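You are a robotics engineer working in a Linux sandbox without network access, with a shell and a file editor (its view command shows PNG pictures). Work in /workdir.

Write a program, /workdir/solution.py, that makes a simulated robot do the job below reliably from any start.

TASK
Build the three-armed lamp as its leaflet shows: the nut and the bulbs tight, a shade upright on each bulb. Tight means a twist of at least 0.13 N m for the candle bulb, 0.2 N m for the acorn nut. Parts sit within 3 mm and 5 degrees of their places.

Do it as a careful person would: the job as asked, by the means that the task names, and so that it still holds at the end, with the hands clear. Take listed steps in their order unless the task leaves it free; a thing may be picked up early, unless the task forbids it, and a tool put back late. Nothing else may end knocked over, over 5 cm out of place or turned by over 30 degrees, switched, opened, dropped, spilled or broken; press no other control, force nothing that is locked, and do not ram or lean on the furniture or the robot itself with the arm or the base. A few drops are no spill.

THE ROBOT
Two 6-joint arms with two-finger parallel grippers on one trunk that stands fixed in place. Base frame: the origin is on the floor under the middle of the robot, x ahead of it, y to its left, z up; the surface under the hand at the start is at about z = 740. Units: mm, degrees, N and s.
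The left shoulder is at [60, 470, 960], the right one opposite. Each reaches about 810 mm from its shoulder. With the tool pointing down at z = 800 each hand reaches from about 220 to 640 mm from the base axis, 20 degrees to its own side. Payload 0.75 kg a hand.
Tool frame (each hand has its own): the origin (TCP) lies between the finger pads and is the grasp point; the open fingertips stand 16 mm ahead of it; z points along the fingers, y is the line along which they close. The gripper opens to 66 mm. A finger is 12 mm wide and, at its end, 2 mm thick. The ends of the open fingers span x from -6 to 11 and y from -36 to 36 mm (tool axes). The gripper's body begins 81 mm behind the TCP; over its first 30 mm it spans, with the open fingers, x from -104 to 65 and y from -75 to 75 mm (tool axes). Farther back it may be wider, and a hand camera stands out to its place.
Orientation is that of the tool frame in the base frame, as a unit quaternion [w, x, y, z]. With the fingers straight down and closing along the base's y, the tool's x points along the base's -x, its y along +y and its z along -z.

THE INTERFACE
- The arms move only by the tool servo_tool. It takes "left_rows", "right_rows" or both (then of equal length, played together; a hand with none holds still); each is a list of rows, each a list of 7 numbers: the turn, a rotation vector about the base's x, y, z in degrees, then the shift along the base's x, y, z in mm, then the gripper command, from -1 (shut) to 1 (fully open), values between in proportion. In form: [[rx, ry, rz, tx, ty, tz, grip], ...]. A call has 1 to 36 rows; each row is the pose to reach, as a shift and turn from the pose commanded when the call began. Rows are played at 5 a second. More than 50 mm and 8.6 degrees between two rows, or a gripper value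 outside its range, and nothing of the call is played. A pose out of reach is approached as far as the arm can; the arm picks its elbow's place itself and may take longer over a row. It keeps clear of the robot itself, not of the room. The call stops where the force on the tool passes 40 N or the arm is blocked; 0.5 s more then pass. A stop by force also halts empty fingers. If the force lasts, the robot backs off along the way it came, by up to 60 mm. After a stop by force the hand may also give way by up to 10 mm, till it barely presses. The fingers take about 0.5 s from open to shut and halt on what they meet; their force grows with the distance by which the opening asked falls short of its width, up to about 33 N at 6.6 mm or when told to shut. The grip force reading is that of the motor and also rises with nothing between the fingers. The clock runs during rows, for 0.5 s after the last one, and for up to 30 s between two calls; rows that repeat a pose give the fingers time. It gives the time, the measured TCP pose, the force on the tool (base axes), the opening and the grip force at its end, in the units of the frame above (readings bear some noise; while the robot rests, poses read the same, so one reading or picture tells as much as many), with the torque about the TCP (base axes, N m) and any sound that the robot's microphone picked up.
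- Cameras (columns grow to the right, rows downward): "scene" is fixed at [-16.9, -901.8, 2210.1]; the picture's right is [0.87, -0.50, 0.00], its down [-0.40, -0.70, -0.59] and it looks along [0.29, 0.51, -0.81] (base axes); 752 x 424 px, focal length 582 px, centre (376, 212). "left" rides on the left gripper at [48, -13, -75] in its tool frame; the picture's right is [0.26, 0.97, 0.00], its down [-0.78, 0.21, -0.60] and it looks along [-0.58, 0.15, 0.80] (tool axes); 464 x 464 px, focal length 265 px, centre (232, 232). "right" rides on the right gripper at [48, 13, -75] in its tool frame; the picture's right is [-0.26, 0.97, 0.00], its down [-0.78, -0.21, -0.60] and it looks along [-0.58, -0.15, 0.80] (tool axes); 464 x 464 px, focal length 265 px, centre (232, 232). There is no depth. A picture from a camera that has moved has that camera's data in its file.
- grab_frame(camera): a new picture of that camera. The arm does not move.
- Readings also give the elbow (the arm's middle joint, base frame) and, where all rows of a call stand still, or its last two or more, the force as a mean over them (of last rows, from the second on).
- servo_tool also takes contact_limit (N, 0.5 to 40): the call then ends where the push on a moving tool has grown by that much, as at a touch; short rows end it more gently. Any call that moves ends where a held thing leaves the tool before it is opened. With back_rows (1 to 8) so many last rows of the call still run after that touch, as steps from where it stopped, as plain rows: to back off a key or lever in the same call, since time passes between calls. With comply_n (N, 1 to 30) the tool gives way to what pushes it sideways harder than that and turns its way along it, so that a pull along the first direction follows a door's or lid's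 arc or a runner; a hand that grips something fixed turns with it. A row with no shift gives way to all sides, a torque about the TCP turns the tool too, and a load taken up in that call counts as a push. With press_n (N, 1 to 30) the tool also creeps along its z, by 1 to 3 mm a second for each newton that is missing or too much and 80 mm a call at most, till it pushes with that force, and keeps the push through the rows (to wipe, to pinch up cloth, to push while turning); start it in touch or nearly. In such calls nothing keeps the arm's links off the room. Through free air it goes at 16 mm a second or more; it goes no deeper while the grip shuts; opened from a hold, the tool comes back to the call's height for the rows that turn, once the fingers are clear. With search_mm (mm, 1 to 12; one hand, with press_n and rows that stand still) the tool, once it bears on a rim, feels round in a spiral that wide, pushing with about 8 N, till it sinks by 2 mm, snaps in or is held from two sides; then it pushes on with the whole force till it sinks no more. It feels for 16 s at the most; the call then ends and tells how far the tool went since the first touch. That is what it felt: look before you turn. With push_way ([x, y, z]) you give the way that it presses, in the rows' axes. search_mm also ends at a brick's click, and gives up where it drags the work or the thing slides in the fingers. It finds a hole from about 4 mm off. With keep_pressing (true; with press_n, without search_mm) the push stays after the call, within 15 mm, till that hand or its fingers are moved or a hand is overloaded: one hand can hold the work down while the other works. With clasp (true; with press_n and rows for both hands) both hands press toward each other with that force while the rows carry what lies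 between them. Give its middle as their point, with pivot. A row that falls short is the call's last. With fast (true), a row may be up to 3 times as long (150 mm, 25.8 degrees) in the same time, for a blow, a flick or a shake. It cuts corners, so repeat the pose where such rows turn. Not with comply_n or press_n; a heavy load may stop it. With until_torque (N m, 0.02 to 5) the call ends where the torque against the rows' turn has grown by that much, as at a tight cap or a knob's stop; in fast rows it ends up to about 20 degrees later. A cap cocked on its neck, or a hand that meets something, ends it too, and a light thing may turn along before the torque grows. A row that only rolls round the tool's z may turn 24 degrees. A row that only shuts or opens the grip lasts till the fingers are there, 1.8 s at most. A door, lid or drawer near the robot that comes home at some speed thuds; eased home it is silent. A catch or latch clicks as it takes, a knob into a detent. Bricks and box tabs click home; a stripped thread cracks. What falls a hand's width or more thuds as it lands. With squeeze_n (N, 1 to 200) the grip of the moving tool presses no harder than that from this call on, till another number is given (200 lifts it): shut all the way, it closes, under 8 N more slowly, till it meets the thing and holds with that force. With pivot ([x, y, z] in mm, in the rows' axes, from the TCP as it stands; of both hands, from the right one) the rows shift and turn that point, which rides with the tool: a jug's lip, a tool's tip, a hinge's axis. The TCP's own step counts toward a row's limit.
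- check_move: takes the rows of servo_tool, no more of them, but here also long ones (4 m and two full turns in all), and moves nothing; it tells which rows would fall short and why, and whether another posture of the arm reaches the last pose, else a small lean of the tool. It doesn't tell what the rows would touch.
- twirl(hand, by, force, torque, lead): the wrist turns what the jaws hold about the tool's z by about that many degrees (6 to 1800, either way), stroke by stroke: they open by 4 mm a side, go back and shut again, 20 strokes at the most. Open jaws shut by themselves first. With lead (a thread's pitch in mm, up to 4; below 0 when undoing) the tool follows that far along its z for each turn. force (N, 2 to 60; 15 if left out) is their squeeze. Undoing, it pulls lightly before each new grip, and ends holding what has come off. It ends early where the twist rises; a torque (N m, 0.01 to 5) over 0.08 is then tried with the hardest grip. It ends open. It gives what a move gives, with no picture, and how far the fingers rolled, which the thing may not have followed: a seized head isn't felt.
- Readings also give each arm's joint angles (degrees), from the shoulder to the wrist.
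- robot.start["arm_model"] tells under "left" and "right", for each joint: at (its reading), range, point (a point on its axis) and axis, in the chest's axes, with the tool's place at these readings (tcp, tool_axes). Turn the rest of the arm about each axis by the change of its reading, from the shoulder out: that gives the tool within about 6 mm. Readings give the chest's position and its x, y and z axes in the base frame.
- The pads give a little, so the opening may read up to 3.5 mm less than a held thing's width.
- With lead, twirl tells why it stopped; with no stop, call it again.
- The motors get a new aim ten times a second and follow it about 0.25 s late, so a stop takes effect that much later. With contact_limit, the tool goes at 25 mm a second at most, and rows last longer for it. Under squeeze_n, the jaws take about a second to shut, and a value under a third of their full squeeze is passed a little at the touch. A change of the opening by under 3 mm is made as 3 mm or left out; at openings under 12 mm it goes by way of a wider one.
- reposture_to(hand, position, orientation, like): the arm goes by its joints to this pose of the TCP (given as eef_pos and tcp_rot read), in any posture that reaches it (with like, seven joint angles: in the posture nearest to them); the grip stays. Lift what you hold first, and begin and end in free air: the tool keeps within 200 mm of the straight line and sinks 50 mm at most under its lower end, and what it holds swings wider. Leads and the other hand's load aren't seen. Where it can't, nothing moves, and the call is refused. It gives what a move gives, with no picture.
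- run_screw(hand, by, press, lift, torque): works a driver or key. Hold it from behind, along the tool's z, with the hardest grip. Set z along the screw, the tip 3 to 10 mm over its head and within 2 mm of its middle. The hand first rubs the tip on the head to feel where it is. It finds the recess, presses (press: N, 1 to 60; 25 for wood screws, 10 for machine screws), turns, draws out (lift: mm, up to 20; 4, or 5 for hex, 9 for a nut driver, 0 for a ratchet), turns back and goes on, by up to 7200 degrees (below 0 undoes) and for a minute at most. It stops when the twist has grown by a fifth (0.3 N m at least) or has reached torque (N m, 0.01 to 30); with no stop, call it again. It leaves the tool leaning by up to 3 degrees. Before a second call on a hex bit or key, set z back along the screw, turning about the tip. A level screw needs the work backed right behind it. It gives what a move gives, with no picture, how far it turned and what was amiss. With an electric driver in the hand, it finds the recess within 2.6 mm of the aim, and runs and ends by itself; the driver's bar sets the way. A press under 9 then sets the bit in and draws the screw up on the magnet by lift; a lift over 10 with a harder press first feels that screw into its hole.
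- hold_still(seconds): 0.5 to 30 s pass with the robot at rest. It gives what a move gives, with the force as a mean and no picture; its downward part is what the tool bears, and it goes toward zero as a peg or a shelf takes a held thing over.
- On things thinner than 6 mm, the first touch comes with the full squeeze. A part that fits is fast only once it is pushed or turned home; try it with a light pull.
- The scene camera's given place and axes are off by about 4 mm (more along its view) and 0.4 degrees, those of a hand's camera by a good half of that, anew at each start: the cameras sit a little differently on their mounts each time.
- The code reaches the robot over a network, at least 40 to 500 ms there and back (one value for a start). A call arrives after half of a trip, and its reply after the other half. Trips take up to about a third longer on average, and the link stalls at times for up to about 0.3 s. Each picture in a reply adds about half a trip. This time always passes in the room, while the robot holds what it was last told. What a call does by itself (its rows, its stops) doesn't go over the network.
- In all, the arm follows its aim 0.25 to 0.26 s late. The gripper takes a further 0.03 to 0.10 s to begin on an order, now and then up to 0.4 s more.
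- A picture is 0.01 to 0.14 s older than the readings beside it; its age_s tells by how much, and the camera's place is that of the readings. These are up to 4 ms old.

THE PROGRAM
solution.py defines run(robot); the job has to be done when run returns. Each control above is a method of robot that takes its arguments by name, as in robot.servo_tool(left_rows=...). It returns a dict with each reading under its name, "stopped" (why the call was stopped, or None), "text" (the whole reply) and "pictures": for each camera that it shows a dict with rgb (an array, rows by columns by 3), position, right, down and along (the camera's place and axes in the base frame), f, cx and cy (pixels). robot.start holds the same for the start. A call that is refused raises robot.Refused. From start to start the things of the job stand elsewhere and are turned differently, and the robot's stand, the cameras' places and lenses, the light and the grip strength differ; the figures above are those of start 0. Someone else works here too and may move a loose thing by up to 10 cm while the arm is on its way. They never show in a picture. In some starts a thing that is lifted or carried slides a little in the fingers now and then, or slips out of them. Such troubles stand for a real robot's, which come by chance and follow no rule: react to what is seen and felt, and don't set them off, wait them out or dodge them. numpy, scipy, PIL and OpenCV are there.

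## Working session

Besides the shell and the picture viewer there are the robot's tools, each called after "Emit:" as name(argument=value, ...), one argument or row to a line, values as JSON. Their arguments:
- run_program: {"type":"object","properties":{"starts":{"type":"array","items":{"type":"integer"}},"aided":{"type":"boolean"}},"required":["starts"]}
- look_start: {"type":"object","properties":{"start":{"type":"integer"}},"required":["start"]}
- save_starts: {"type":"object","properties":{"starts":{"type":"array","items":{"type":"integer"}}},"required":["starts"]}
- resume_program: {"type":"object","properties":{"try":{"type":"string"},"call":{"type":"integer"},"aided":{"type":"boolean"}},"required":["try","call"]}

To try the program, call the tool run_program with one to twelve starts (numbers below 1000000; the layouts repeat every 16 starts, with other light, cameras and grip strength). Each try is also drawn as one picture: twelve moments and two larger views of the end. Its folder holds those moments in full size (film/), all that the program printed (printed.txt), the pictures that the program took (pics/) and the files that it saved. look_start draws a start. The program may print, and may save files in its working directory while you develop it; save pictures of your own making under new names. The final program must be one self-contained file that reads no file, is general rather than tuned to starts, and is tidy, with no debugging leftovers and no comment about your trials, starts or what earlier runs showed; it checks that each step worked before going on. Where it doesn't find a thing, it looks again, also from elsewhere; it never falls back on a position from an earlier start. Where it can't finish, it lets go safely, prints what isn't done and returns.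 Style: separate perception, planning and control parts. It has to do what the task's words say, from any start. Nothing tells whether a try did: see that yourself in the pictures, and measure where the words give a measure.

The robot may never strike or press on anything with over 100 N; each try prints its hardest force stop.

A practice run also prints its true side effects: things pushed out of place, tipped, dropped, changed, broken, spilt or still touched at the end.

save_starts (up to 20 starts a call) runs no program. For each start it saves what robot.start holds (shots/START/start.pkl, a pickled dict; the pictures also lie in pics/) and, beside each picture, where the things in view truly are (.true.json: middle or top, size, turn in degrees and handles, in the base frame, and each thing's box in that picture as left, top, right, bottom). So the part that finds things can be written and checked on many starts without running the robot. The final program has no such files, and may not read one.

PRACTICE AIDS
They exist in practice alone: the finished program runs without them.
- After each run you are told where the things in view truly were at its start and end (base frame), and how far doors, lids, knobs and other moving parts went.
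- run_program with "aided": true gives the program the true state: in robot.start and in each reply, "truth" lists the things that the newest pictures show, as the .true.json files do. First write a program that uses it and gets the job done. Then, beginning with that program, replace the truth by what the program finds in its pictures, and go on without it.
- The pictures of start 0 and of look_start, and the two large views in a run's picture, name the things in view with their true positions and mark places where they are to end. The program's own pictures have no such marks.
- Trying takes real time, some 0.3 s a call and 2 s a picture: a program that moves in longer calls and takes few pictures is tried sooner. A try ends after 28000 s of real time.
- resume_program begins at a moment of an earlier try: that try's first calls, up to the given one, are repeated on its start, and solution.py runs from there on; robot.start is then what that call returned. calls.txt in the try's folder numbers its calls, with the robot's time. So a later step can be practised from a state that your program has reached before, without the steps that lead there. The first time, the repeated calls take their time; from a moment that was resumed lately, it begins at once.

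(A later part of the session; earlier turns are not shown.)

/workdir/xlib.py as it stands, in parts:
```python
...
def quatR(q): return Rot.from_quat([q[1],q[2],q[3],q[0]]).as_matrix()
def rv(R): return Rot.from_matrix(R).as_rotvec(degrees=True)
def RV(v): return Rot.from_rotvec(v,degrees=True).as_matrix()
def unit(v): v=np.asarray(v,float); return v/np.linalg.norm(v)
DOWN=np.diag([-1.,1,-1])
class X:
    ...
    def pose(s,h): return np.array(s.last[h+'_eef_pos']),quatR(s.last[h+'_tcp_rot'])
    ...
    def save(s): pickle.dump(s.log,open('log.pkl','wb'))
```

View /workdir/v/a.png

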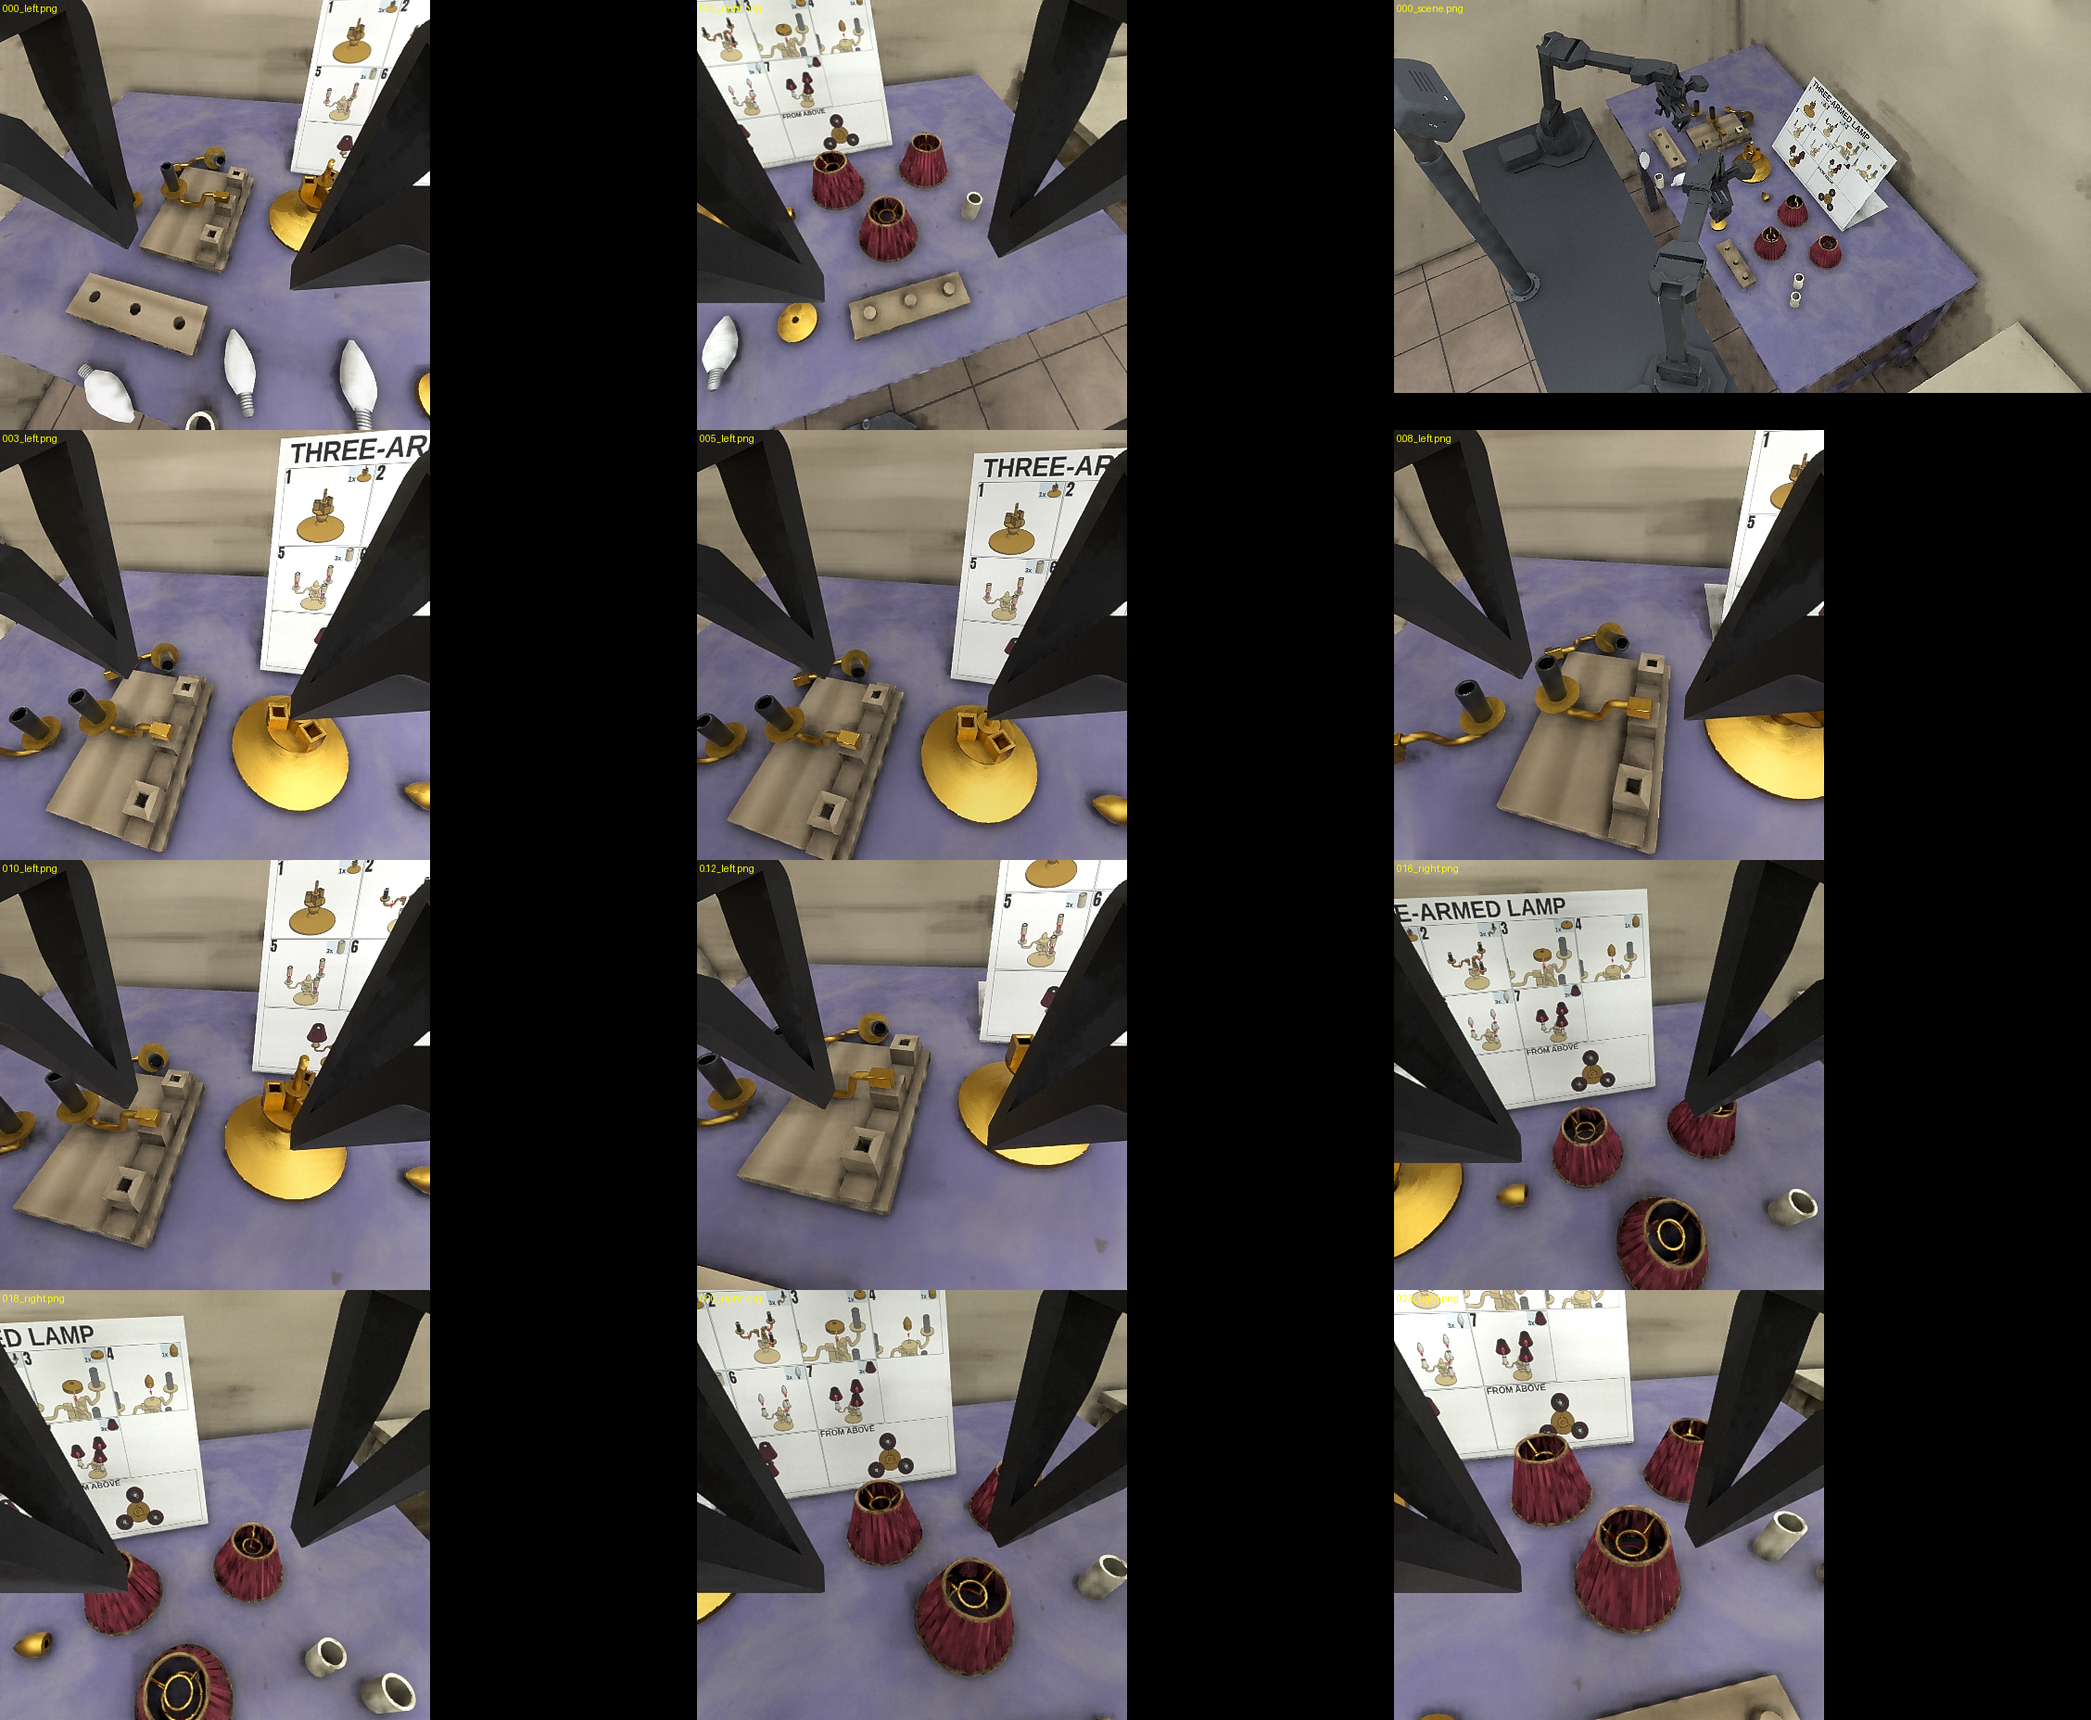

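```bash
cd /workdir; cat > kin.py <<'E'
import numpy as np
from scipy.spatial.transform import Rotation as Rot
def Rz(a): c,s=np.cos(np.radians(a)),np.sin(np.radians(a)); return np.array([[c,-s,0],[s,c,0],[0,0,1.]])
def Ry(a): c,s=np.cos(np.radians(a)),np.sin(np.radians(a)); return np.array([[c,0,s],[0,1.,0],[-s,0,c]])
SIDE={'left':1,'right':-1}
def fk(h,q):
    s=-SIDE[h]; q1,q2,q4,q5,q6,q7=q
    A=Rz(s*q1); S=np.array([60,470*SIDE[h],960.])
    E=S+A@Ry(q2)@[59.6,0,300]; B=A@Ry(q2+q4); W=E+B@[0,0,300]
    R=B@Rz(s*q5)@Ry(q6)@Rz(s*q7)
    return W+R@[0,0,199.7],R
LIM=np.array([[-175,175],[-104,70],[2,178],[-175,175],[-105,126],[-175,175.]])
def ik(h,p,R):
    s=-SIDE[h]; W=np.array(p)-R[:,2]*199.7-[60,470*SIDE[h],960.]
    az=np.degrees(np.arctan2(W[1],W[0])); r=np.hypot(W[0],W[1]); d=np.hypot(r,W[2]); a=np.hypot(59.6,300); off=np.degrees(np.arctan2(59.6,300))
    if d>a+300-0.5: return None
    b=np.degrees(np.arccos((d*d-a*a-300**2)/(2*a*300)))
    up=np.degrees(np.arctan2(r,W[2]))-np.degrees(np.arctan2(300*np.sin(np.radians(b)),a+300*np.cos(np.radians(b))))
    q2=up-off;q4=b+off
    M=(Rz(az)@Ry(q2+q4)).T@R
    q6=np.degrees(np.arccos(np.clip(M[2,2],-1,1)));q5=np.degrees(np.arctan2(M[1,2],M[0,2]));q7=np.degrees(np.arctan2(M[2,1],-M[2,0]))
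    return np.array([s*az,q2,q4,s*q5,q6,s*q7])
E
cat > t.py <<'E'
from kin import *; from xlib import *; from u import *
from scipy.optimize import least_squares
for tag,c,o in pickle.load(open('runs/002_start0/log.pkl','rb'))[:1]: print(o.keys(), o['pictures'][c].keys()); print(o['truth'])
for i in range(16):
    d=pickle.load(open(f'shots/{i}/start.pkl','rb'))
    for h in('left','right'):
        q=np.delete(d['arm_model'][h]['at'],2);p,R=fk(h,q); P=np.array(d[h+'_eef_pos']);RR=quatR(d[h+'_tcp_rot'])
        c=d['pictures'][h];Rc=np.array([c['right'],c['down'],c['along']]).T
        T=[t for t in json.load(open(f'shots/{i}/pics/000_{h}.true.json'))['things'] if 'box' in t and t['name'] in('candle sleeve','column cover','acorn nut','small red shade','candle bulb')]
        def res(x):
            Rn=RV(x[:3])@Rc;pn=P+RV(x[:3])@(c['position']-P)+x[3:];o=[]
            for t in T:
                v=Rn.T@(np.array(t['centre'])-pn);b=t['box']
                o+=[v[0]/v[2]*c['f']+232-(b[0]+b[2])/2,v[1]/v[2]*c['f']+232-(b[1]+b[3])/2]
            return np.r_[o,x[3:]/2,x[:3]/3]
        r=least_squares(res,np.zeros(6),loss='cauchy',f_scale=2)
        print(i,h,np.round(p-P,1),np.round(rv(R@RR.T),2),'cam',np.round(RR.T@(c['position']-P),1),len(T),np.round(r.x,1),np.round(np.median(abs(r.fun[:-6])),1))
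E
python3 t.py
```

```text
dict_keys(['stopped', 'text', 'taken', 'truth', 'pictures']) dict_keys(['position', 'right', 'down', 'along', 'f', 'cx', 'cy', 'age_s', 'rgb'])
[{'name': 'lamp column', 'centre': [606.0, 124.0, 807.0], 'size': [140.0, 140.0, 133.0], 'yaw': -113.0, 'tilt': 0, 'foot_top_z': [740.0, 873.0]}, {'name': 'lamp arm', 'centre': [530.0, 464.0, 783.0], 'size': [120.0, 46.0, 89.0], 'yaw': -55.0, 'tilt': 4, 'foot_top_z': [735.0, 832.0]}, {'name': 'candle sleeve', 'centre': [296.0, 211.0, 764.0], 'size': [28.0, 27.0, 48.0], 'yaw': -42.0, 'tilt': 0, 'foot_top_z': [740.0, 788.0]}, {'name': 'small red shade', 'centre': [623.0, -115.0, 778.0], 'size': [104.0, 104.0, 75.0], 'yaw': -82.0, 'tilt': 0, 'foot_top_z': [740.0, 815.0]}, {'name': 'lamp arm', 'centre': [576.0, 317.0, 805.0], 'size': [120.0, 46.0, 89.0], 'yaw': 88.0, 'tilt': 1, 'foot_top_z': [759.0, 851.0]}, {'name': 'candle sleeve', 'centre': [456.0, -384.0, 764.0], 'size': [28.0, 27.0, 48.0], 'yaw': 7.0, 'tilt': 0, 'foot_top_z': [740.0, 788.0]}, {'name': 'small red shade', 'centre': [629.0, -294.0, 778.0], 'size': [104.0, 104.0, 75.0], 'yaw': 100.0, 'tilt': 0, 'foot_top_z': [740.0, 815.0]}, {'name': 'lamp arm', 'centre': [685.0, 353.0, 764.0], 'size': [120.0, 46.0, 89.0], 'yaw': -56.0, 'tilt': 60, 'foot_top_z': [720.0, 807.0]}, {'name': 'candle sleeve', 'centre': [497.0, -339.0, 764.0], 'size': [28.0, 27.0, 48.0], 'yaw': -107.0, 'tilt': 0, 'foot_top_z': [740.0, 788.0]}, {'name': 'small red shade', 'centre': [494.0, -183.0, 778.0], 'size': [104.0, 104.0, 75.0], 'yaw': -180.0, 'tilt': 0, 'foot_top_z': [740.0, 815.0]}, {'name': 'column cover', 'centre': [392.0, -29.0, 748.0], 'size': [52.0, 49.0, 16.0], 'yaw': -32.0, 'tilt': 0, 'foot_top_z': [740.0, 756.0]}, {'name': 'candle bulb', 'centre': [382.0, 61.0, 757.0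], 'size': [35.0, 35.0, 90.0], 'yaw': -60.0, 'tilt': 103, 'foot_top_z': [725.0, 789.0]}, {'name': 'candle bulb', 'centre': [293.0, 332.0, 757.0], 'size': [35.0, 35.0, 90.0], 'yaw': -178.0, 'tilt': 96, 'foot_top_z': [731.0, 783.0]}, {'name': 'candle bulb', 'centre': [359.0, 187.0, 757.0], 'size': [35.0, 35.0, 90.0], 'yaw': -37.0, 'tilt': 103, 'foot_top_z': [725.0, 789.0]}, {'name': 'acorn nut', 'centre': [577.0, -14.0, 753.0], 'size': [26.0, 26.0, 36.0], 'yaw': 85.0, 'tilt': 90, 'foot_top_z': [740.0, 766.0]}, {'name': 'arm rack', 'centre': [575.0, 310.0, 767.0], 'size': [145.0, 200.0, 54.0], 'yaw': 88.0, 'tilt': 0, 'foot_top_z': [740.0, 794.0]}]
0 left [-0.1  0.1 -0.3] [0.05 0.08 0.03] cam [ 46.9 -13.8 -75.2] 5 [ 3.4 -1.4  1.5 -0.2  2.7 21.7] 3.0
0 right [-0.2  0.  -0.1] [-0.02  0.09 -0.01] cam [ 47.7  13.2 -74.9] 7 [-1.2 -0.3 -2.9  0.9 -0.3 -4.1] 1.1
1 left [ 0.3 -0.2 -0. ] [ 0.04  0.08 -0.13] cam [ 48.3 -13.2 -75.3] 1 [ 4.6  2.  -1.2 -0.2  0.2 -0.2] 0.1
1 right [-0.3 -0.1 -0. ] [ 0.05  0.05 -0.05] cam [ 47.6  12.4 -75.1] 7 [-0.9 -3.1 -3.6 -3.3  1.5 -0.1] 1.3
2 left [-0.  -0.4  0.2] [-0.06  0.08 -0.  ] cam [ 47.6 -11.6 -75.6] 5 [-1.1  0.5 -1.3  0.3 -0.2  5.7] 0.8
2 right [-0.1 -0.2  0. ] [ 0.01  0.06 -0.02] cam [ 48.2  12.6 -74.7] 7 [-1.2  1.   1.9 -0.2  1.   2. ] 1.8
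3 left [-0.   0.  -0.2] [-0.1   0.1  -0.07] cam [ 46.8 -13.6 -75.3] 4 [-0.7  1.4  0.2  0.1 -0.2 -1.1] 0.4
3 right [-0.3 -0.1  0.3] [-0.04  0.07 -0.03] cam [ 47.6  13.  -75.3] 7 [-5.2 -2.  -4.4 -3.1  0.6  1.9] 0.5
4 left [-0.1 -0.   0. ] [ 0.01  0.03 -0.04] cam [ 48.7 -13.7 -75.6] 5 [ 4.7  2.2 -0.4  1.3  1.1 -0.2] 1.5
4 right [ 0.4 -0.1 -0.2] [ 0.01 -0.01  0.04] cam [ 46.7  12.5 -74.7] 6 [ 1.3 -0.3 -4.  -0.2 -0.6  2.5] 2.0
5 left [-0.1 -0.1 -0. ] [-0.02  0.11 -0.02] cam [ 47.5 -11.3 -75.9] 4 [ 0.6  0.3 -0.9  3.5 -0.1 -2.5] 0.6
5 right [0.2 0.  0.2] [ 0.03 -0.    0.06] cam [ 48.   12.4 -75.3] 7 [-1.3 -0.4  0.4 -0.7 -0.  -0.5] 0.8
6 left [-0.  -0.1 -0. ] [-0.09  0.   -0.  ] cam [ 48.6 -11.4 -75.4] 8 [-3.7 -0.3  3.2 -9.2 -1.3  4.9] 1.8
6 right [-0.   0.1  0.1] [0.06 0.08 0.01] cam [ 47.8  12.2 -75.2] 5 [-5.9 -2.5  0.5 -0.5  0.   1.4] 1.1
7 left [0.2 0.  0. ] [-0.02  0.05 -0.08] cam [ 46.8 -11.4 -75.5] 7 [ 3.3 -2.1 -0.8  1.3  0.6 -0.7] 0.7
7 right [-0.1  0.2  0.1] [0.03 0.09 0.  ] cam [ 48.2  12.7 -75.3] 9 [  1.2  -0.4  -0.2 -13.8   1.    0.3] 1.2
8 left [ 0.  -0.2  0.1] [ 0.02  0.04 -0.01] cam [ 48.3 -11.6 -75.7] 6 [-2.7  1.6  1.7 -1.1 -1.1  2.2] 1.4
8 right [-0.1 -0.  -0.1] [-0.02  0.   -0.  ] cam [ 47.9  12.2 -75.2] 8 [-1.4 -0.4  1.  -3.8  0.8  1.4] 1.5
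9 left [-0.1  0.1  0.1] [-0.07  0.07 -0.02] cam [ 47.3 -14.  -75.5] 5 [  4.3   1.7   2.4  -0.3 -22.7   0. ] 0.7
9 right [-0.2 -0.   0.3] [-0.06  0.    0.08] cam [ 47.3  13.  -75.3] 5 [-0.9  0.9  2.9 -1.6 -0.2  5.2] 1.9
10 left [ 0.1 -0.2  0. ] [-0.04  0.04 -0.03] cam [ 46.7 -12.  -75.5] 8 [ 0.1 -0.   2.1  1.7  0.1 -0. ] 0.6
10 right [-0.2 -0.1 -0.1] [0.01 0.03 0.04] cam [ 48.2  12.6 -75. ] 6 [-4.4 -0.7  0.  -1.  -1.6  1.4] 1.4
11 left [-0.  -0.2 -0.1] [-0.08  0.05 -0.05] cam [ 47.1 -13.7 -75.4] 7 [-2.1  1.4  1.4  1.2 -0.5 -0.6] 1.2
11 right [-0.2 -0.2  0.1] [ 0.04 -0.01  0.03] cam [ 47.4  12.8 -74.9] 6 [-3.7 -2.5  4.5 -1.  -0.4 10.9] 0.9
12 left [-0.2 -0.   0. ] [-0.08  0.05 -0.05] cam [ 48.5 -14.  -75.6] 4 [ 0.1  1.7  2.3 -0.   0.2  0. ] 0.5
12 right [ 0.1  0.1 -0. ] [-0.    0.06 -0.  ] cam [ 46.9  12.8 -75. ] 8 [-0.6 -1.1 -0.5 -0.8  1.   8.6] 1.2
13 left [-0.  -0.2 -0. ] [-0.    0.01  0.  ] cam [ 48.  -13.8 -75.3] 7 [ 2.3 -0.6 -3.1  1.1  0.9  0.4] 1.4
13 right [ 0.  -0.1  0.1] [0.06 0.07 0.07] cam [ 47.3  12.6 -75.2] 3 [-5.8 -6.1  0.9  0.1  1.1  1. ] 1.3
14 left [ 0.1 -0.3 -0. ] [-0.03  0.1  -0.08] cam [ 48.3 -13.4 -75.3] 3 [-0.2  0.   0.3 -0.2  0.2  1.1] 0.3
14 right [0.1 0.1 0.2] [-0.07  0.06  0.02] cam [ 47.2  12.8 -75.2] 8 [ -1.5  -0.1  -3.6 -10.   -2.9   1.6] 1.8
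15 left [ 0.  -0.2  0. ] [-0.02  0.02  0.03] cam [ 48.5 -12.1 -75.3] 7 [ 0.  -3.7 -4.1  0.9 -4.1  1. ] 1.2
15 right [-0.2  0.2 -0.1] [-0.04 -0.    0.03] cam [ 48.   12.7 -75. ] 6 [  1.   -0.3  -1.9 -11.    0.9   0.5] 0.6
```

```bash
cd /workdir; cat > e2.py <<'E'
HAND=np.array([[0,33,16],[0,-33,16],[0,0,16],[0,45,-30],[0,-45,-30]]+[[a,b,c] for a in(-104,-20,65) for b in(-75,0,75) for c in(-81,-111)]+[[0,0,-200]],float)
def clear(things,p,R,m=12):
    P=p+HAND@R.T
    if P[:,2].min()<755: return False
    for t in things:
        c=t['centre'];r=max(t['size'][:2])/2+m
        if t['tilt']>20: r=max(t['size'])/2+m
        if ((np.hypot(P[:,0]-c[0],P[:,1]-c[1])<r)&(P[:,2]<t['foot_top_z'][1]+m)).any(): return False
    if ((P[:,0]>690+(P[:,2]-740)*0.6)&(P[:,2]<1010)&(abs(P[:,1])<300)).any(): return False
    return True
def okq(q): return q is not None and (q>LIM[:,0]+4).all() and (q<LIM[:,1]-4).all() and q[2]>20 and q[4]>12
def jmove(x,h,q1,things):
    q0=ik(h,*x.cmd[h])
    def path(a,b): return all(clear(things,*fk(h,a+(b-a)*t),5) for t in np.linspace(0,1,20))
    way=[q0,q1]
    if not path(q0,q1):
        for up in(40,80,120,160):
            mid=[]
            for q in(q0,q1):
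                p,R=fk(h,q)
                for back in (0,30,60,90):
                    m=ik(h,p+[0,0,up]-back*unit([p[0]-60,p[1]-470*SIDE[h],0]),R)
                    if okq(m):break
                mid.append(m)
            if okq(mid[0]) and okq(mid[1]) and path(q0,mid[0]) and path(mid[0],mid[1]) and path(mid[1],q1): way=[q0,*mid,q1];break
        else: return False
    poses=[]
    for a,b in zip(way,way[1:]):
        for n in range(1,200):
            ps=[fk(h,a+(b-a)*k/n) for k in range(n+1)]
            if all(np.linalg.norm(u[0]-v[0])<40 and np.linalg.norm(rv(u[1]@v[1].T))<8 for u,v in zip(ps,ps[1:])):break
        poses+=ps[1:]
    poses.append(poses[-1])
    while poses:
        ch,poses=poses[:36],poses[36:];p0,R0=x.cmd[h]
        x.last=x.r.servo_tool(**{h+'_rows':[[*map(float,rv(R@R0.T)),*map(float,p-p0),x.grip[h]] for p,R in ch]});x.cmd[h]=ch[-1]
        if x.last['stopped']:print('STOP',x.last['stopped']);x.cmd[h]=x.pose(h);return False
    pm,Rm=x.pose(h)
    if np.linalg.norm(pm-x.cmd[h][0])>20: print('off',pm-x.cmd[h][0],x.last['text'][-400:]);x.cmd[h]=x.pose(h)
    return True
def shoot(x,h,tag):
    o=x.r.grab_frame(camera=h);pic=o['pictures'][h]
    x.log.append(dict(tag=tag,hand=h,pic=pic,q=np.delete(x.last[h+'_joint angles'],2),pose=x.pose(h),cmd=x.cmd[h],F=x.last[h+'_contact_force'],T=x.last[h+'_torque'],truth=o.get('truth')))
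def views(x,h,target,dists,els,azs,things,tag):
    n=0
    for el,dist in zip(els,dists):
      for az in azs:
        a=-np.array([np.cos(np.radians(el))*np.cos(np.radians(az)),np.cos(np.radians(el))*np.sin(np.radians(az)),np.sin(np.radians(el))])
        best=None;q0=ik(h,*x.cmd[h])
        for dd in(dist,dist+25,dist+50):
          for roll in range(0,360,15):
            dn=unit(np.cross(a,[0.3,1,0]));dn=RV(a*roll)@dn;Rc=np.array([np.cross(dn,a),dn,a]).T@RV([-10,0,0])
            R=Rc@x.cam[h][1].T;p=np.array(target)-a*dd-R@x.cam[h][0];q=ik(h,p,R)
            if okq(q) and clear(things,p,R) and abs(q[3])<100:
                c=np.abs(q-q0).max()*0.3+abs(q[3])+40*(1+R[2,2])
                if best is None or c<best[0]:best=(c,q)
          if best:break
        if best and jmove(x,h,best[1],things):shoot(x,h,tag);n+=1
    print(tag,n,x.last['clock'])
def run(robot):
    x=X(robot);things=robot.start['truth']
    T=lambda n:[np.array(t['centre']) for t in things if t['name']==n]
    jmove(x,'right',ik('right',[300,-560,1050],DOWN),things)
    A=range(0,360,45)
    views(x,'left',T('lamp column')[0]+[0,0,35],[130,150,170],[75,45,15],A,things,'column')
    for k,c in enumerate(T('lamp arm')): views(x,'left',c,[140,150],[70,30],A,things,f'arm{k}')
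    views(x,'left',T('candle bulb')[0],[120,130],[80,40],range(0,360,90),things,'bulb')
    views(x,'left',T('column cover')[0],[120,130],[80,30],range(0,360,90),things,'cover')
    views(x,'left',[360,300,760],[200],[70],range(0,360,90),things,'brack')
    jmove(x,'left',ik('left',[300,560,1050],DOWN),things)
    views(x,'right',T('acorn nut')[0],[120,125],[80,25],A,things,'nut')
    views(x,'right',T('candle sleeve')[0],[130,130],[85,30],range(0,360,90),things,'sleeve')
    views(x,'right',T('small red shade')[0],[150,160,170],[85,55,20],range(0,360,90),things,'shade')
    x.save()
E
cat xlib.py kin.py e2.py > solution.py
```

```text
(no output)
```

Emit:
run_program(
  starts=[4],
  aided=true,
)

```text
start 4: the program crashed; ended at 48 s after 29 calls; force stops 0; side effects: none; picture: runs/003_start4/film.png
truly, at the start (base frame, mm): lamp column middle [420.0, 50.0, 807.0], turned -90.0 degrees; lamp arm middle [394.0, 426.0, 756.0], turned 31.0 degrees; small red shade middle [474.0, -107.0, 778.0], turned -7.0 degrees; lamp arm middle [502.0, 182.0, 783.0], turned 162.0 degrees; candle sleeve middle [291.0, -350.0, 764.0], turned -16.0 degrees; small red shade middle [614.0, -303.0, 778.0], turned -119.0 degrees; lamp arm middle [630.0, 300.0, 763.0], turned 103.0 degrees; candle sleeve middle [489.0, -224.0, 764.0], turned -72.0 degrees; small red shade middle [393.0, -239.0, 778.0], turned -87.0 degrees; column cover middle [307.0, 63.0, 748.0], turned -99.0 degrees; candle bulb middle [318.0, 166.0, 757.0], turned 119.0 degrees; candle bulb middle [221.0, 84.0, 757.0], turned -149.0 degrees; candle bulb middle [562.0, 99.0, 757.0], turned 11.0 degrees; acorn nut middle [312.0, -58.0, 753.0], turned -46.0 degrees; sleeve board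 middle [270.0, -185.0, 753.0], turned -90.0 degrees; arm rack middle [476.0, 314.0, 767.0], turned 88.0 degrees
truly, at the end (base frame, mm): lamp column middle [420.0, 50.0, 807.0], turned -90.0 degrees; lamp arm middle [394.0, 426.0, 756.0], turned 31.0 degrees; candle sleeve middle [214.0, -240.0, 764.0], turned -33.0 degrees; small red shade middle [474.0, -107.0, 778.0], turned -7.0 degrees; lamp arm middle [502.0, 182.0, 783.0], turned 162.0 degrees; candle sleeve middle [291.0, -350.0, 764.0], turned -16.0 degrees; small red shade middle [614.0, -303.0, 778.0], turned -119.0 degrees; lamp arm middle [630.0, 300.0, 763.0], turned 103.0 degrees; candle sleeve middle [489.0, -224.0, 764.0], turned -72.0 degrees; small red shade middle [393.0, -239.0, 778.0], turned -87.0 degrees; column cover middle [307.0, 63.0, 748.0], turned -99.0 degrees; candle bulb middle [318.0, 166.0, 757.0], turned 119.0 degrees; candle bulb middle [221.0, 84.0, 757.0], turned -149.0 degrees; candle bulb middle [562.0, 99.0, 757.0], turned 11.0 degrees; acorn nut middle [312.0, -58.0, 753.0], turned -46.0 degrees; arm rack middle [476.0, 314.0, 767.0], turned 88.0 degrees
off [-14.95000851  -9.89151541  50.23408682]  0.001, 1.0, 0.01]
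right_contact_force: [0.8, 0.3, -0.7]
right_torque: [0.02, -0.02, -0.03]
right_grip_width: 66.1
right_grasp_force: 0.1
right_joint angles: [-21.2, -18.9, 0.0, 111.0, 1.0, 88.4, -21.2]
right_elbow: [22.0, -455.2, 1262.9]
left joints allow a turn about the tool's z of: [80.0, -270.0]
chest position: [0.2, -0.0, 960.1]
chest axes: [[1.0, 0.0, 0.0], [0.0, 1.0, 0.0], [0.0, 0.0, 1.0]]
Traceback (most recent call last):
  File "solution.py", line 125, in run
    views(x,'left',T('lamp column')[0]+[0,0,35],[130,150,170],[75,45,15],A,things,'column')
    ~~~~~^^^^^^^^^^^^^^^^^^^^^^^^^^^^^^^^^^^^^^^^^^^^^^^^^^^^^^^^^^^^^^^^^^^^^^^^^^^^^^^^^^
  File "solution.py", line 115, in views
    c=np.abs(q-q0).max()*0.3+abs(q[3])+40*(1+R[2,2])
             ~^~~
TypeError: unsupported operand type(s) for -: 'float' and 'NoneType'
```

```bash
cd /workdir; cat runs/003_start4/printed.txt | head -30; tail -3 runs/003_start4/calls.txt
```

```text
off [-14.95000851  -9.89151541  50.23408682]  0.001, 1.0, 0.01]
right_contact_force: [0.8, 0.3, -0.7]
right_torque: [0.02, -0.02, -0.03]
right_grip_width: 66.1
right_grasp_force: 0.1
right_joint angles: [-21.2, -18.9, 0.0, 111.0, 1.0, 88.4, -21.2]
right_elbow: [22.0, -455.2, 1262.9]
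left joints allow a turn about the tool's z of: [80.0, -270.0]
chest position: [0.2, -0.0, 960.1]
chest axes: [[1.0, 0.0, 0.0], [0.0, 1.0, 0.0], [0.0, 0.0, 1.0]]
Traceback (most recent call last):
  File "solution.py", line 125, in run
    views(x,'left',T('lamp column')[0]+[0,0,35],[130,150,170],[75,45,15],A,things,'column')
    ~~~~~^^^^^^^^^^^^^^^^^^^^^^^^^^^^^^^^^^^^^^^^^^^^^^^^^^^^^^^^^^^^^^^^^^^^^^^^^^^^^^^^^^
  File "solution.py", line 115, in views
    c=np.abs(q-q0).max()*0.3+abs(q[3])+40*(1+R[2,2])
             ~^~~
TypeError: unsupported operand type(s) for -: 'float' and 'NoneType'
27 41.3 s grab_frame
28 47.4 s servo_tool
29 47.4 s grab_frame
```

```bash
cd /workdir; python3 - <<'E'
s=open('e2.py').read()
s=s.replace("q0=ik(h,*x.cmd[h])","q0=curq(x,h)")
s=s.replace("def jmove","def curq(x,h):\n    q=ik(h,*x.cmd[h]);m=np.delete(x.last[h+'_joint angles'],2)\n    return q if q is not None and abs(q-m).max()<8 else m\ndef jmove")
s=s.replace("print('off',pm-x.cmd[h][0],x.last['text'][-400:])","print('off',pm-x.cmd[h][0],q0,q1,x.last[h+'_joint angles'],[l for l in x.last['text'].split('\\n') if not l.startswith(('left_','right_','chest'))])")
open('e2.py','w').write(s)
E
cat xlib.py kin.py e2.py > solution.py
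```

```text
(no output)
```

Emit:
run_program(
  starts=[4],
  aided=true,
)

```text
start 4: the program ran to its end; ended at 266 s after 158 calls; force stops 0; side effects: none; picture: runs/004_start4/film.png
truly, at the start (base frame, mm): lamp column middle [420.0, 50.0, 807.0], turned -90.0 degrees; lamp arm middle [394.0, 426.0, 756.0], turned 31.0 degrees; small red shade middle [474.0, -107.0, 778.0], turned -7.0 degrees; lamp arm middle [502.0, 182.0, 783.0], turned 162.0 degrees; candle sleeve middle [291.0, -350.0, 764.0], turned -16.0 degrees; small red shade middle [614.0, -303.0, 778.0], turned -119.0 degrees; lamp arm middle [630.0, 300.0, 763.0], turned 103.0 degrees; candle sleeve middle [489.0, -224.0, 764.0], turned -72.0 degrees; small red shade middle [393.0, -239.0, 778.0], turned -87.0 degrees; column cover middle [307.0, 63.0, 748.0], turned -99.0 degrees; candle bulb middle [318.0, 166.0, 757.0], turned 119.0 degrees; candle bulb middle [221.0, 84.0, 757.0], turned -149.0 degrees; candle bulb middle [562.0, 99.0, 757.0], turned 11.0 degrees; acorn nut middle [312.0, -58.0, 753.0], turned -46.0 degrees; sleeve board middle [270.0, -185.0, 753.0], turned -90.0 degrees; arm rack middle [476.0, 314.0, 767.0], turned 88.0 degrees
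truly, at the end (base frame, mm): lamp column middle [420.0, 50.0, 807.0], turned -90.0 degrees; lamp arm middle [365.0, 459.0, 756.0], turned 43.0 degrees; candle sleeve middle [214.0, -240.0, 764.0], turned -33.0 degrees; small red shade middle [474.0, -107.0, 778.0], turned -7.0 degrees; lamp arm middle [502.0, 182.0, 783.0], turned 162.0 degrees; candle sleeve middle [291.0, -350.0, 764.0], turned -16.0 degrees; small red shade middle [614.0, -303.0, 778.0], turned -119.0 degrees; lamp arm middle [630.0, 299.0, 761.0], turned 102.0 degrees; candle sleeve middle [489.0, -224.0, 764.0], turned -72.0 degrees; small red shade middle [393.0, -239.0, 778.0], turned -87.0 degrees; column cover middle [307.0, 63.0, 748.0], turned -99.0 degrees; candle bulb middle [318.0, 166.0, 757.0], turned 119.0 degrees; candle bulb middle [221.0, 84.0, 757.0], turned -149.0 degrees; candle bulb middle [562.0, 99.0, 757.0], turned 11.0 degrees; acorn nut middle [312.0, -58.0, 753.0], turned -46.0 degrees; arm rack middle [476.0, 314.0, 767.0], turned 88.0 degrees
118324] [  17.33900119   61.3233789    31.78019612   -5.95000822   83.75348139
 -132.14448784] [  17.86233413   52.35863364   49.59617426   -8.08671336   72.42400223
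 -101.17049676] [17.4, 55.2, 0.0, 48.2, -7.3, 73.1, -102.3] ['clock: 167.0', "left joints allow a turn about the tool's z of: [70.0, -270.0]"]
arm2 3 167.0
bulb 0 167.0
cover 0 167.0
brack 0 167.0
off [ 2.02588092 -3.22689598 26.78530278] [ 76.78160674  55.42940889  61.68989196 -32.4788048   85.45016108
 117.83775392] [ 80.75216025  41.02991956  93.32757519 -48.07906534  61.59109956
  78.96023583] [80.4, 37.2, 0.0, 94.2, -46.9, 63.4, 76.2] ['clock: 192.2', "right hand out of reach, approached as far as the arm can: row 11 (row 11: the arm would meet the robot's body; short by 9.0 mm and 0.0 degrees)", "right joints allow a turn about the tool's z of: [70.0, 0.0]"]
off [20.89093184 23.30844127 16.93379799] [ 80.37287605  37.16890778  94.23713537 -46.89425928  63.34316177
  76.27369365] [ 72.28392648  26.27541935 125.62343343 -99.39213232  26.49000519
  88.92858688] [75.4, 30.5, 0.0, 114.3, -79.8, 39.4, 83.6] ['clock: 193.9', "right hand out of reach, approached as far as the arm can: row 5 (row 5: the arm would meet the robot's body; short by 5.0 mm and 4.0 degrees)", "right joints allow a turn about the tool's z of: [90.0, 0.0]"]
nut 12 198.9
off [14.72921755  7.94955238 12.53255211] [ 50.92002295  24.4512145  117.39838572 -22.48763646  66.62957356
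 141.09937386] [ 71.78868076   9.89723784 154.98636    -67.75078287  44.3692824
  91.02250972] [68.7, 10.2, 0.0, 148.5, -58.8, 49.8, 98.0] ['clock: 219.9', "right hand out of reach, approached as far as the arm can: row 13 (row 13: the arm would meet the robot's body; short by 3.0 mm and 4.0 degrees)", "right joints allow a turn about the tool's z of: [20.0, 0.0]"]
sleeve 8 225.7
off [ -2.8784212   -1.18533186 -21.47862046] [ 31.82330398  60.71832858  29.81845342  17.64078907  92.06007609
 170.20562751] [ 49.46920358  57.37621154  35.46059375 -12.99798474  88.75901368
 142.45854192] [49.9, 61.2, 0.0, 32.2, -13.7, 91.0, 142.4] ['clock: 248.6', "right joints allow a turn about the tool's z of: [30.0, -310.0]"]
off [ 3.61746386  1.16041389 20.63127992] [ 35.73081595  33.10738361  80.34828463   5.14011874  57.94388619
 -80.01942708] [ 66.28148395  35.88849412  97.85595512 -59.47071408  56.04879145
  73.6401704 ] [65.2, 33.4, 0.0, 95.8, -54.1, 57.3, 66.5] ['clock: 260.3', "right joints allow a turn about the tool's z of: [100.0, -240.0]"]
shade 10 266.1
```

```bash
cd /workdir; cut -c1-420 runs/004_start4/printed.txt | head -24; cat > ml.py <<'E'
import sys,pickle,numpy as np
from PIL import Image, ImageDraw
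# ml.py log out cols scale crop idx...
L=pickle.load(open(sys.argv[1],'rb'));cols=int(sys.argv[3]);sc=float(sys.argv[4]);cr=int(sys.argv[5])
sel=[]
for a in sys.argv[6:]:
    sel+=[int(a)] if a.isdigit() else [i for i,l in enumerate(L) if l['tag'].startswith(a)]
w=int(cr*sc);W=Image.new('RGB',(cols*w,((len(sel)+cols-1)//cols)*w))
for k,i in enumerate(sel):
    y0=max(0,min(464-cr,185-cr//2));x0=232-cr//2
    im=Image.fromarray(L[i]['pic']['rgb']).crop((x0,y0,x0+cr,y0+cr)).rotate(180).resize((w,w),Image.LANCZOS)
    ImageDraw.Draw(im).text((3,3),f"{i} {L[i]['tag']}",fill=(255,255,0));W.paste(im,((k%cols)*w,(k//cols)*w))
W.save(sys.argv[2])
E
python3 ml.py runs/004_start4/log.pkl v/a.png 7 0.9 300 column arm
```

```text
off [-17.85000851  -9.89151541  48.13408682] [ 60.61170185  59.10804661  23.99259406 -17.38404496 104.8038713
  81.17051348] [  24.89066854   64.98047875   28.91551125   45.3045496   104.07991342
 -117.63124087] [27.7, 69.3, 0.0, 9.7, 45.5, 116.1, -89.9] ['clock: 47.2', 'left hand out of reach, approached as far as the arm can: row 27 (row 27: joint 2 at its end (1 is at the shoulder); short by 9.0 mm and 8.0 degrees)', "left joints allow a turn about the tool's z of: [80.0, -270.0]"]
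off [ -0.95005081  -0.36701563 -20.16014777] [ 27.72969948  65.92369338  16.34696555  44.37669715 113.67890776
 -92.41826571] [  22.77773742   30.4281199    97.82356617   61.6250709    61.72866095
 -100.39181036] [23.3, 32.7, 0.0, 97.4, 60.7, 60.5, -101.5] ['clock: 49.5', "left joints allow a turn about the tool's z of: [70.0, -270.0]"]
column 17 58.4
off [-95.87887445  60.17012496 -16.38812476] [ -34.15470019   17.3029794   135.7268449    52.86522726   56.3997722
 -100.99926987] [ 47.36798284   9.4011618  158.730925   -91.96381317  45.71021677
  77.61472472] [-6.6, 10.6, 0.0, 143.5, 3.2, 55.5, -40.7] ['clock: 101.3', "left hand out of reach, approached as far as the arm can: row 9 (row 9: the arm would meet the robot's body; short by 13.0 mm and 8.0 degrees)", "left joints allow a turn about the tool's z of: [0.0, -60.0]"]
arm0 15 109.7
arm1 12 149.2
off [ -2.0993376    2.98391591 -22.49118324] [  17.33900119   61.3233789    31.78019612   -5.95000822   83.75348139
 -132.14448784] [  17.86233413   52.35863364   49.59617426   -8.08671336   72.42400223
 -101.17049676] [17.4, 55.2, 0.0, 48.2, -7.3, 73.1, -102.3] ['clock: 167.0', "left joints allow a turn about the tool's z of: [70.0, -270.0]"]
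arm2 3 167.0
bulb 0 167.0
cover 0 167.0
brack 0 167.0
off [ 2.02588092 -3.22689598 26.78530278] [ 76.78160674  55.42940889  61.68989196 -32.4788048   85.45016108
 117.83775392] [ 80.75216025  41.02991956  93.32757519 -48.07906534  61.59109956
  78.96023583] [80.4, 37.2, 0.0, 94.2, -46.9, 63.4, 76.2] ['clock: 192.2', "right hand out of reach, approached as far as the arm can: row 11 (row 11: the arm would meet the robot's body; short by 9.0 mm and 0.0 degrees)", "right joints allow a turn about the tool's z of: [70.0, 0.0]"]
off [20.89093184 23.30844127 16.93379799] [ 80.37287605  37.16890778  94.23713537 -46.89425928  63.34316177
  76.27369365] [ 72.28392648  26.27541935 125.62343343 -99.39213232  26.49000519
```

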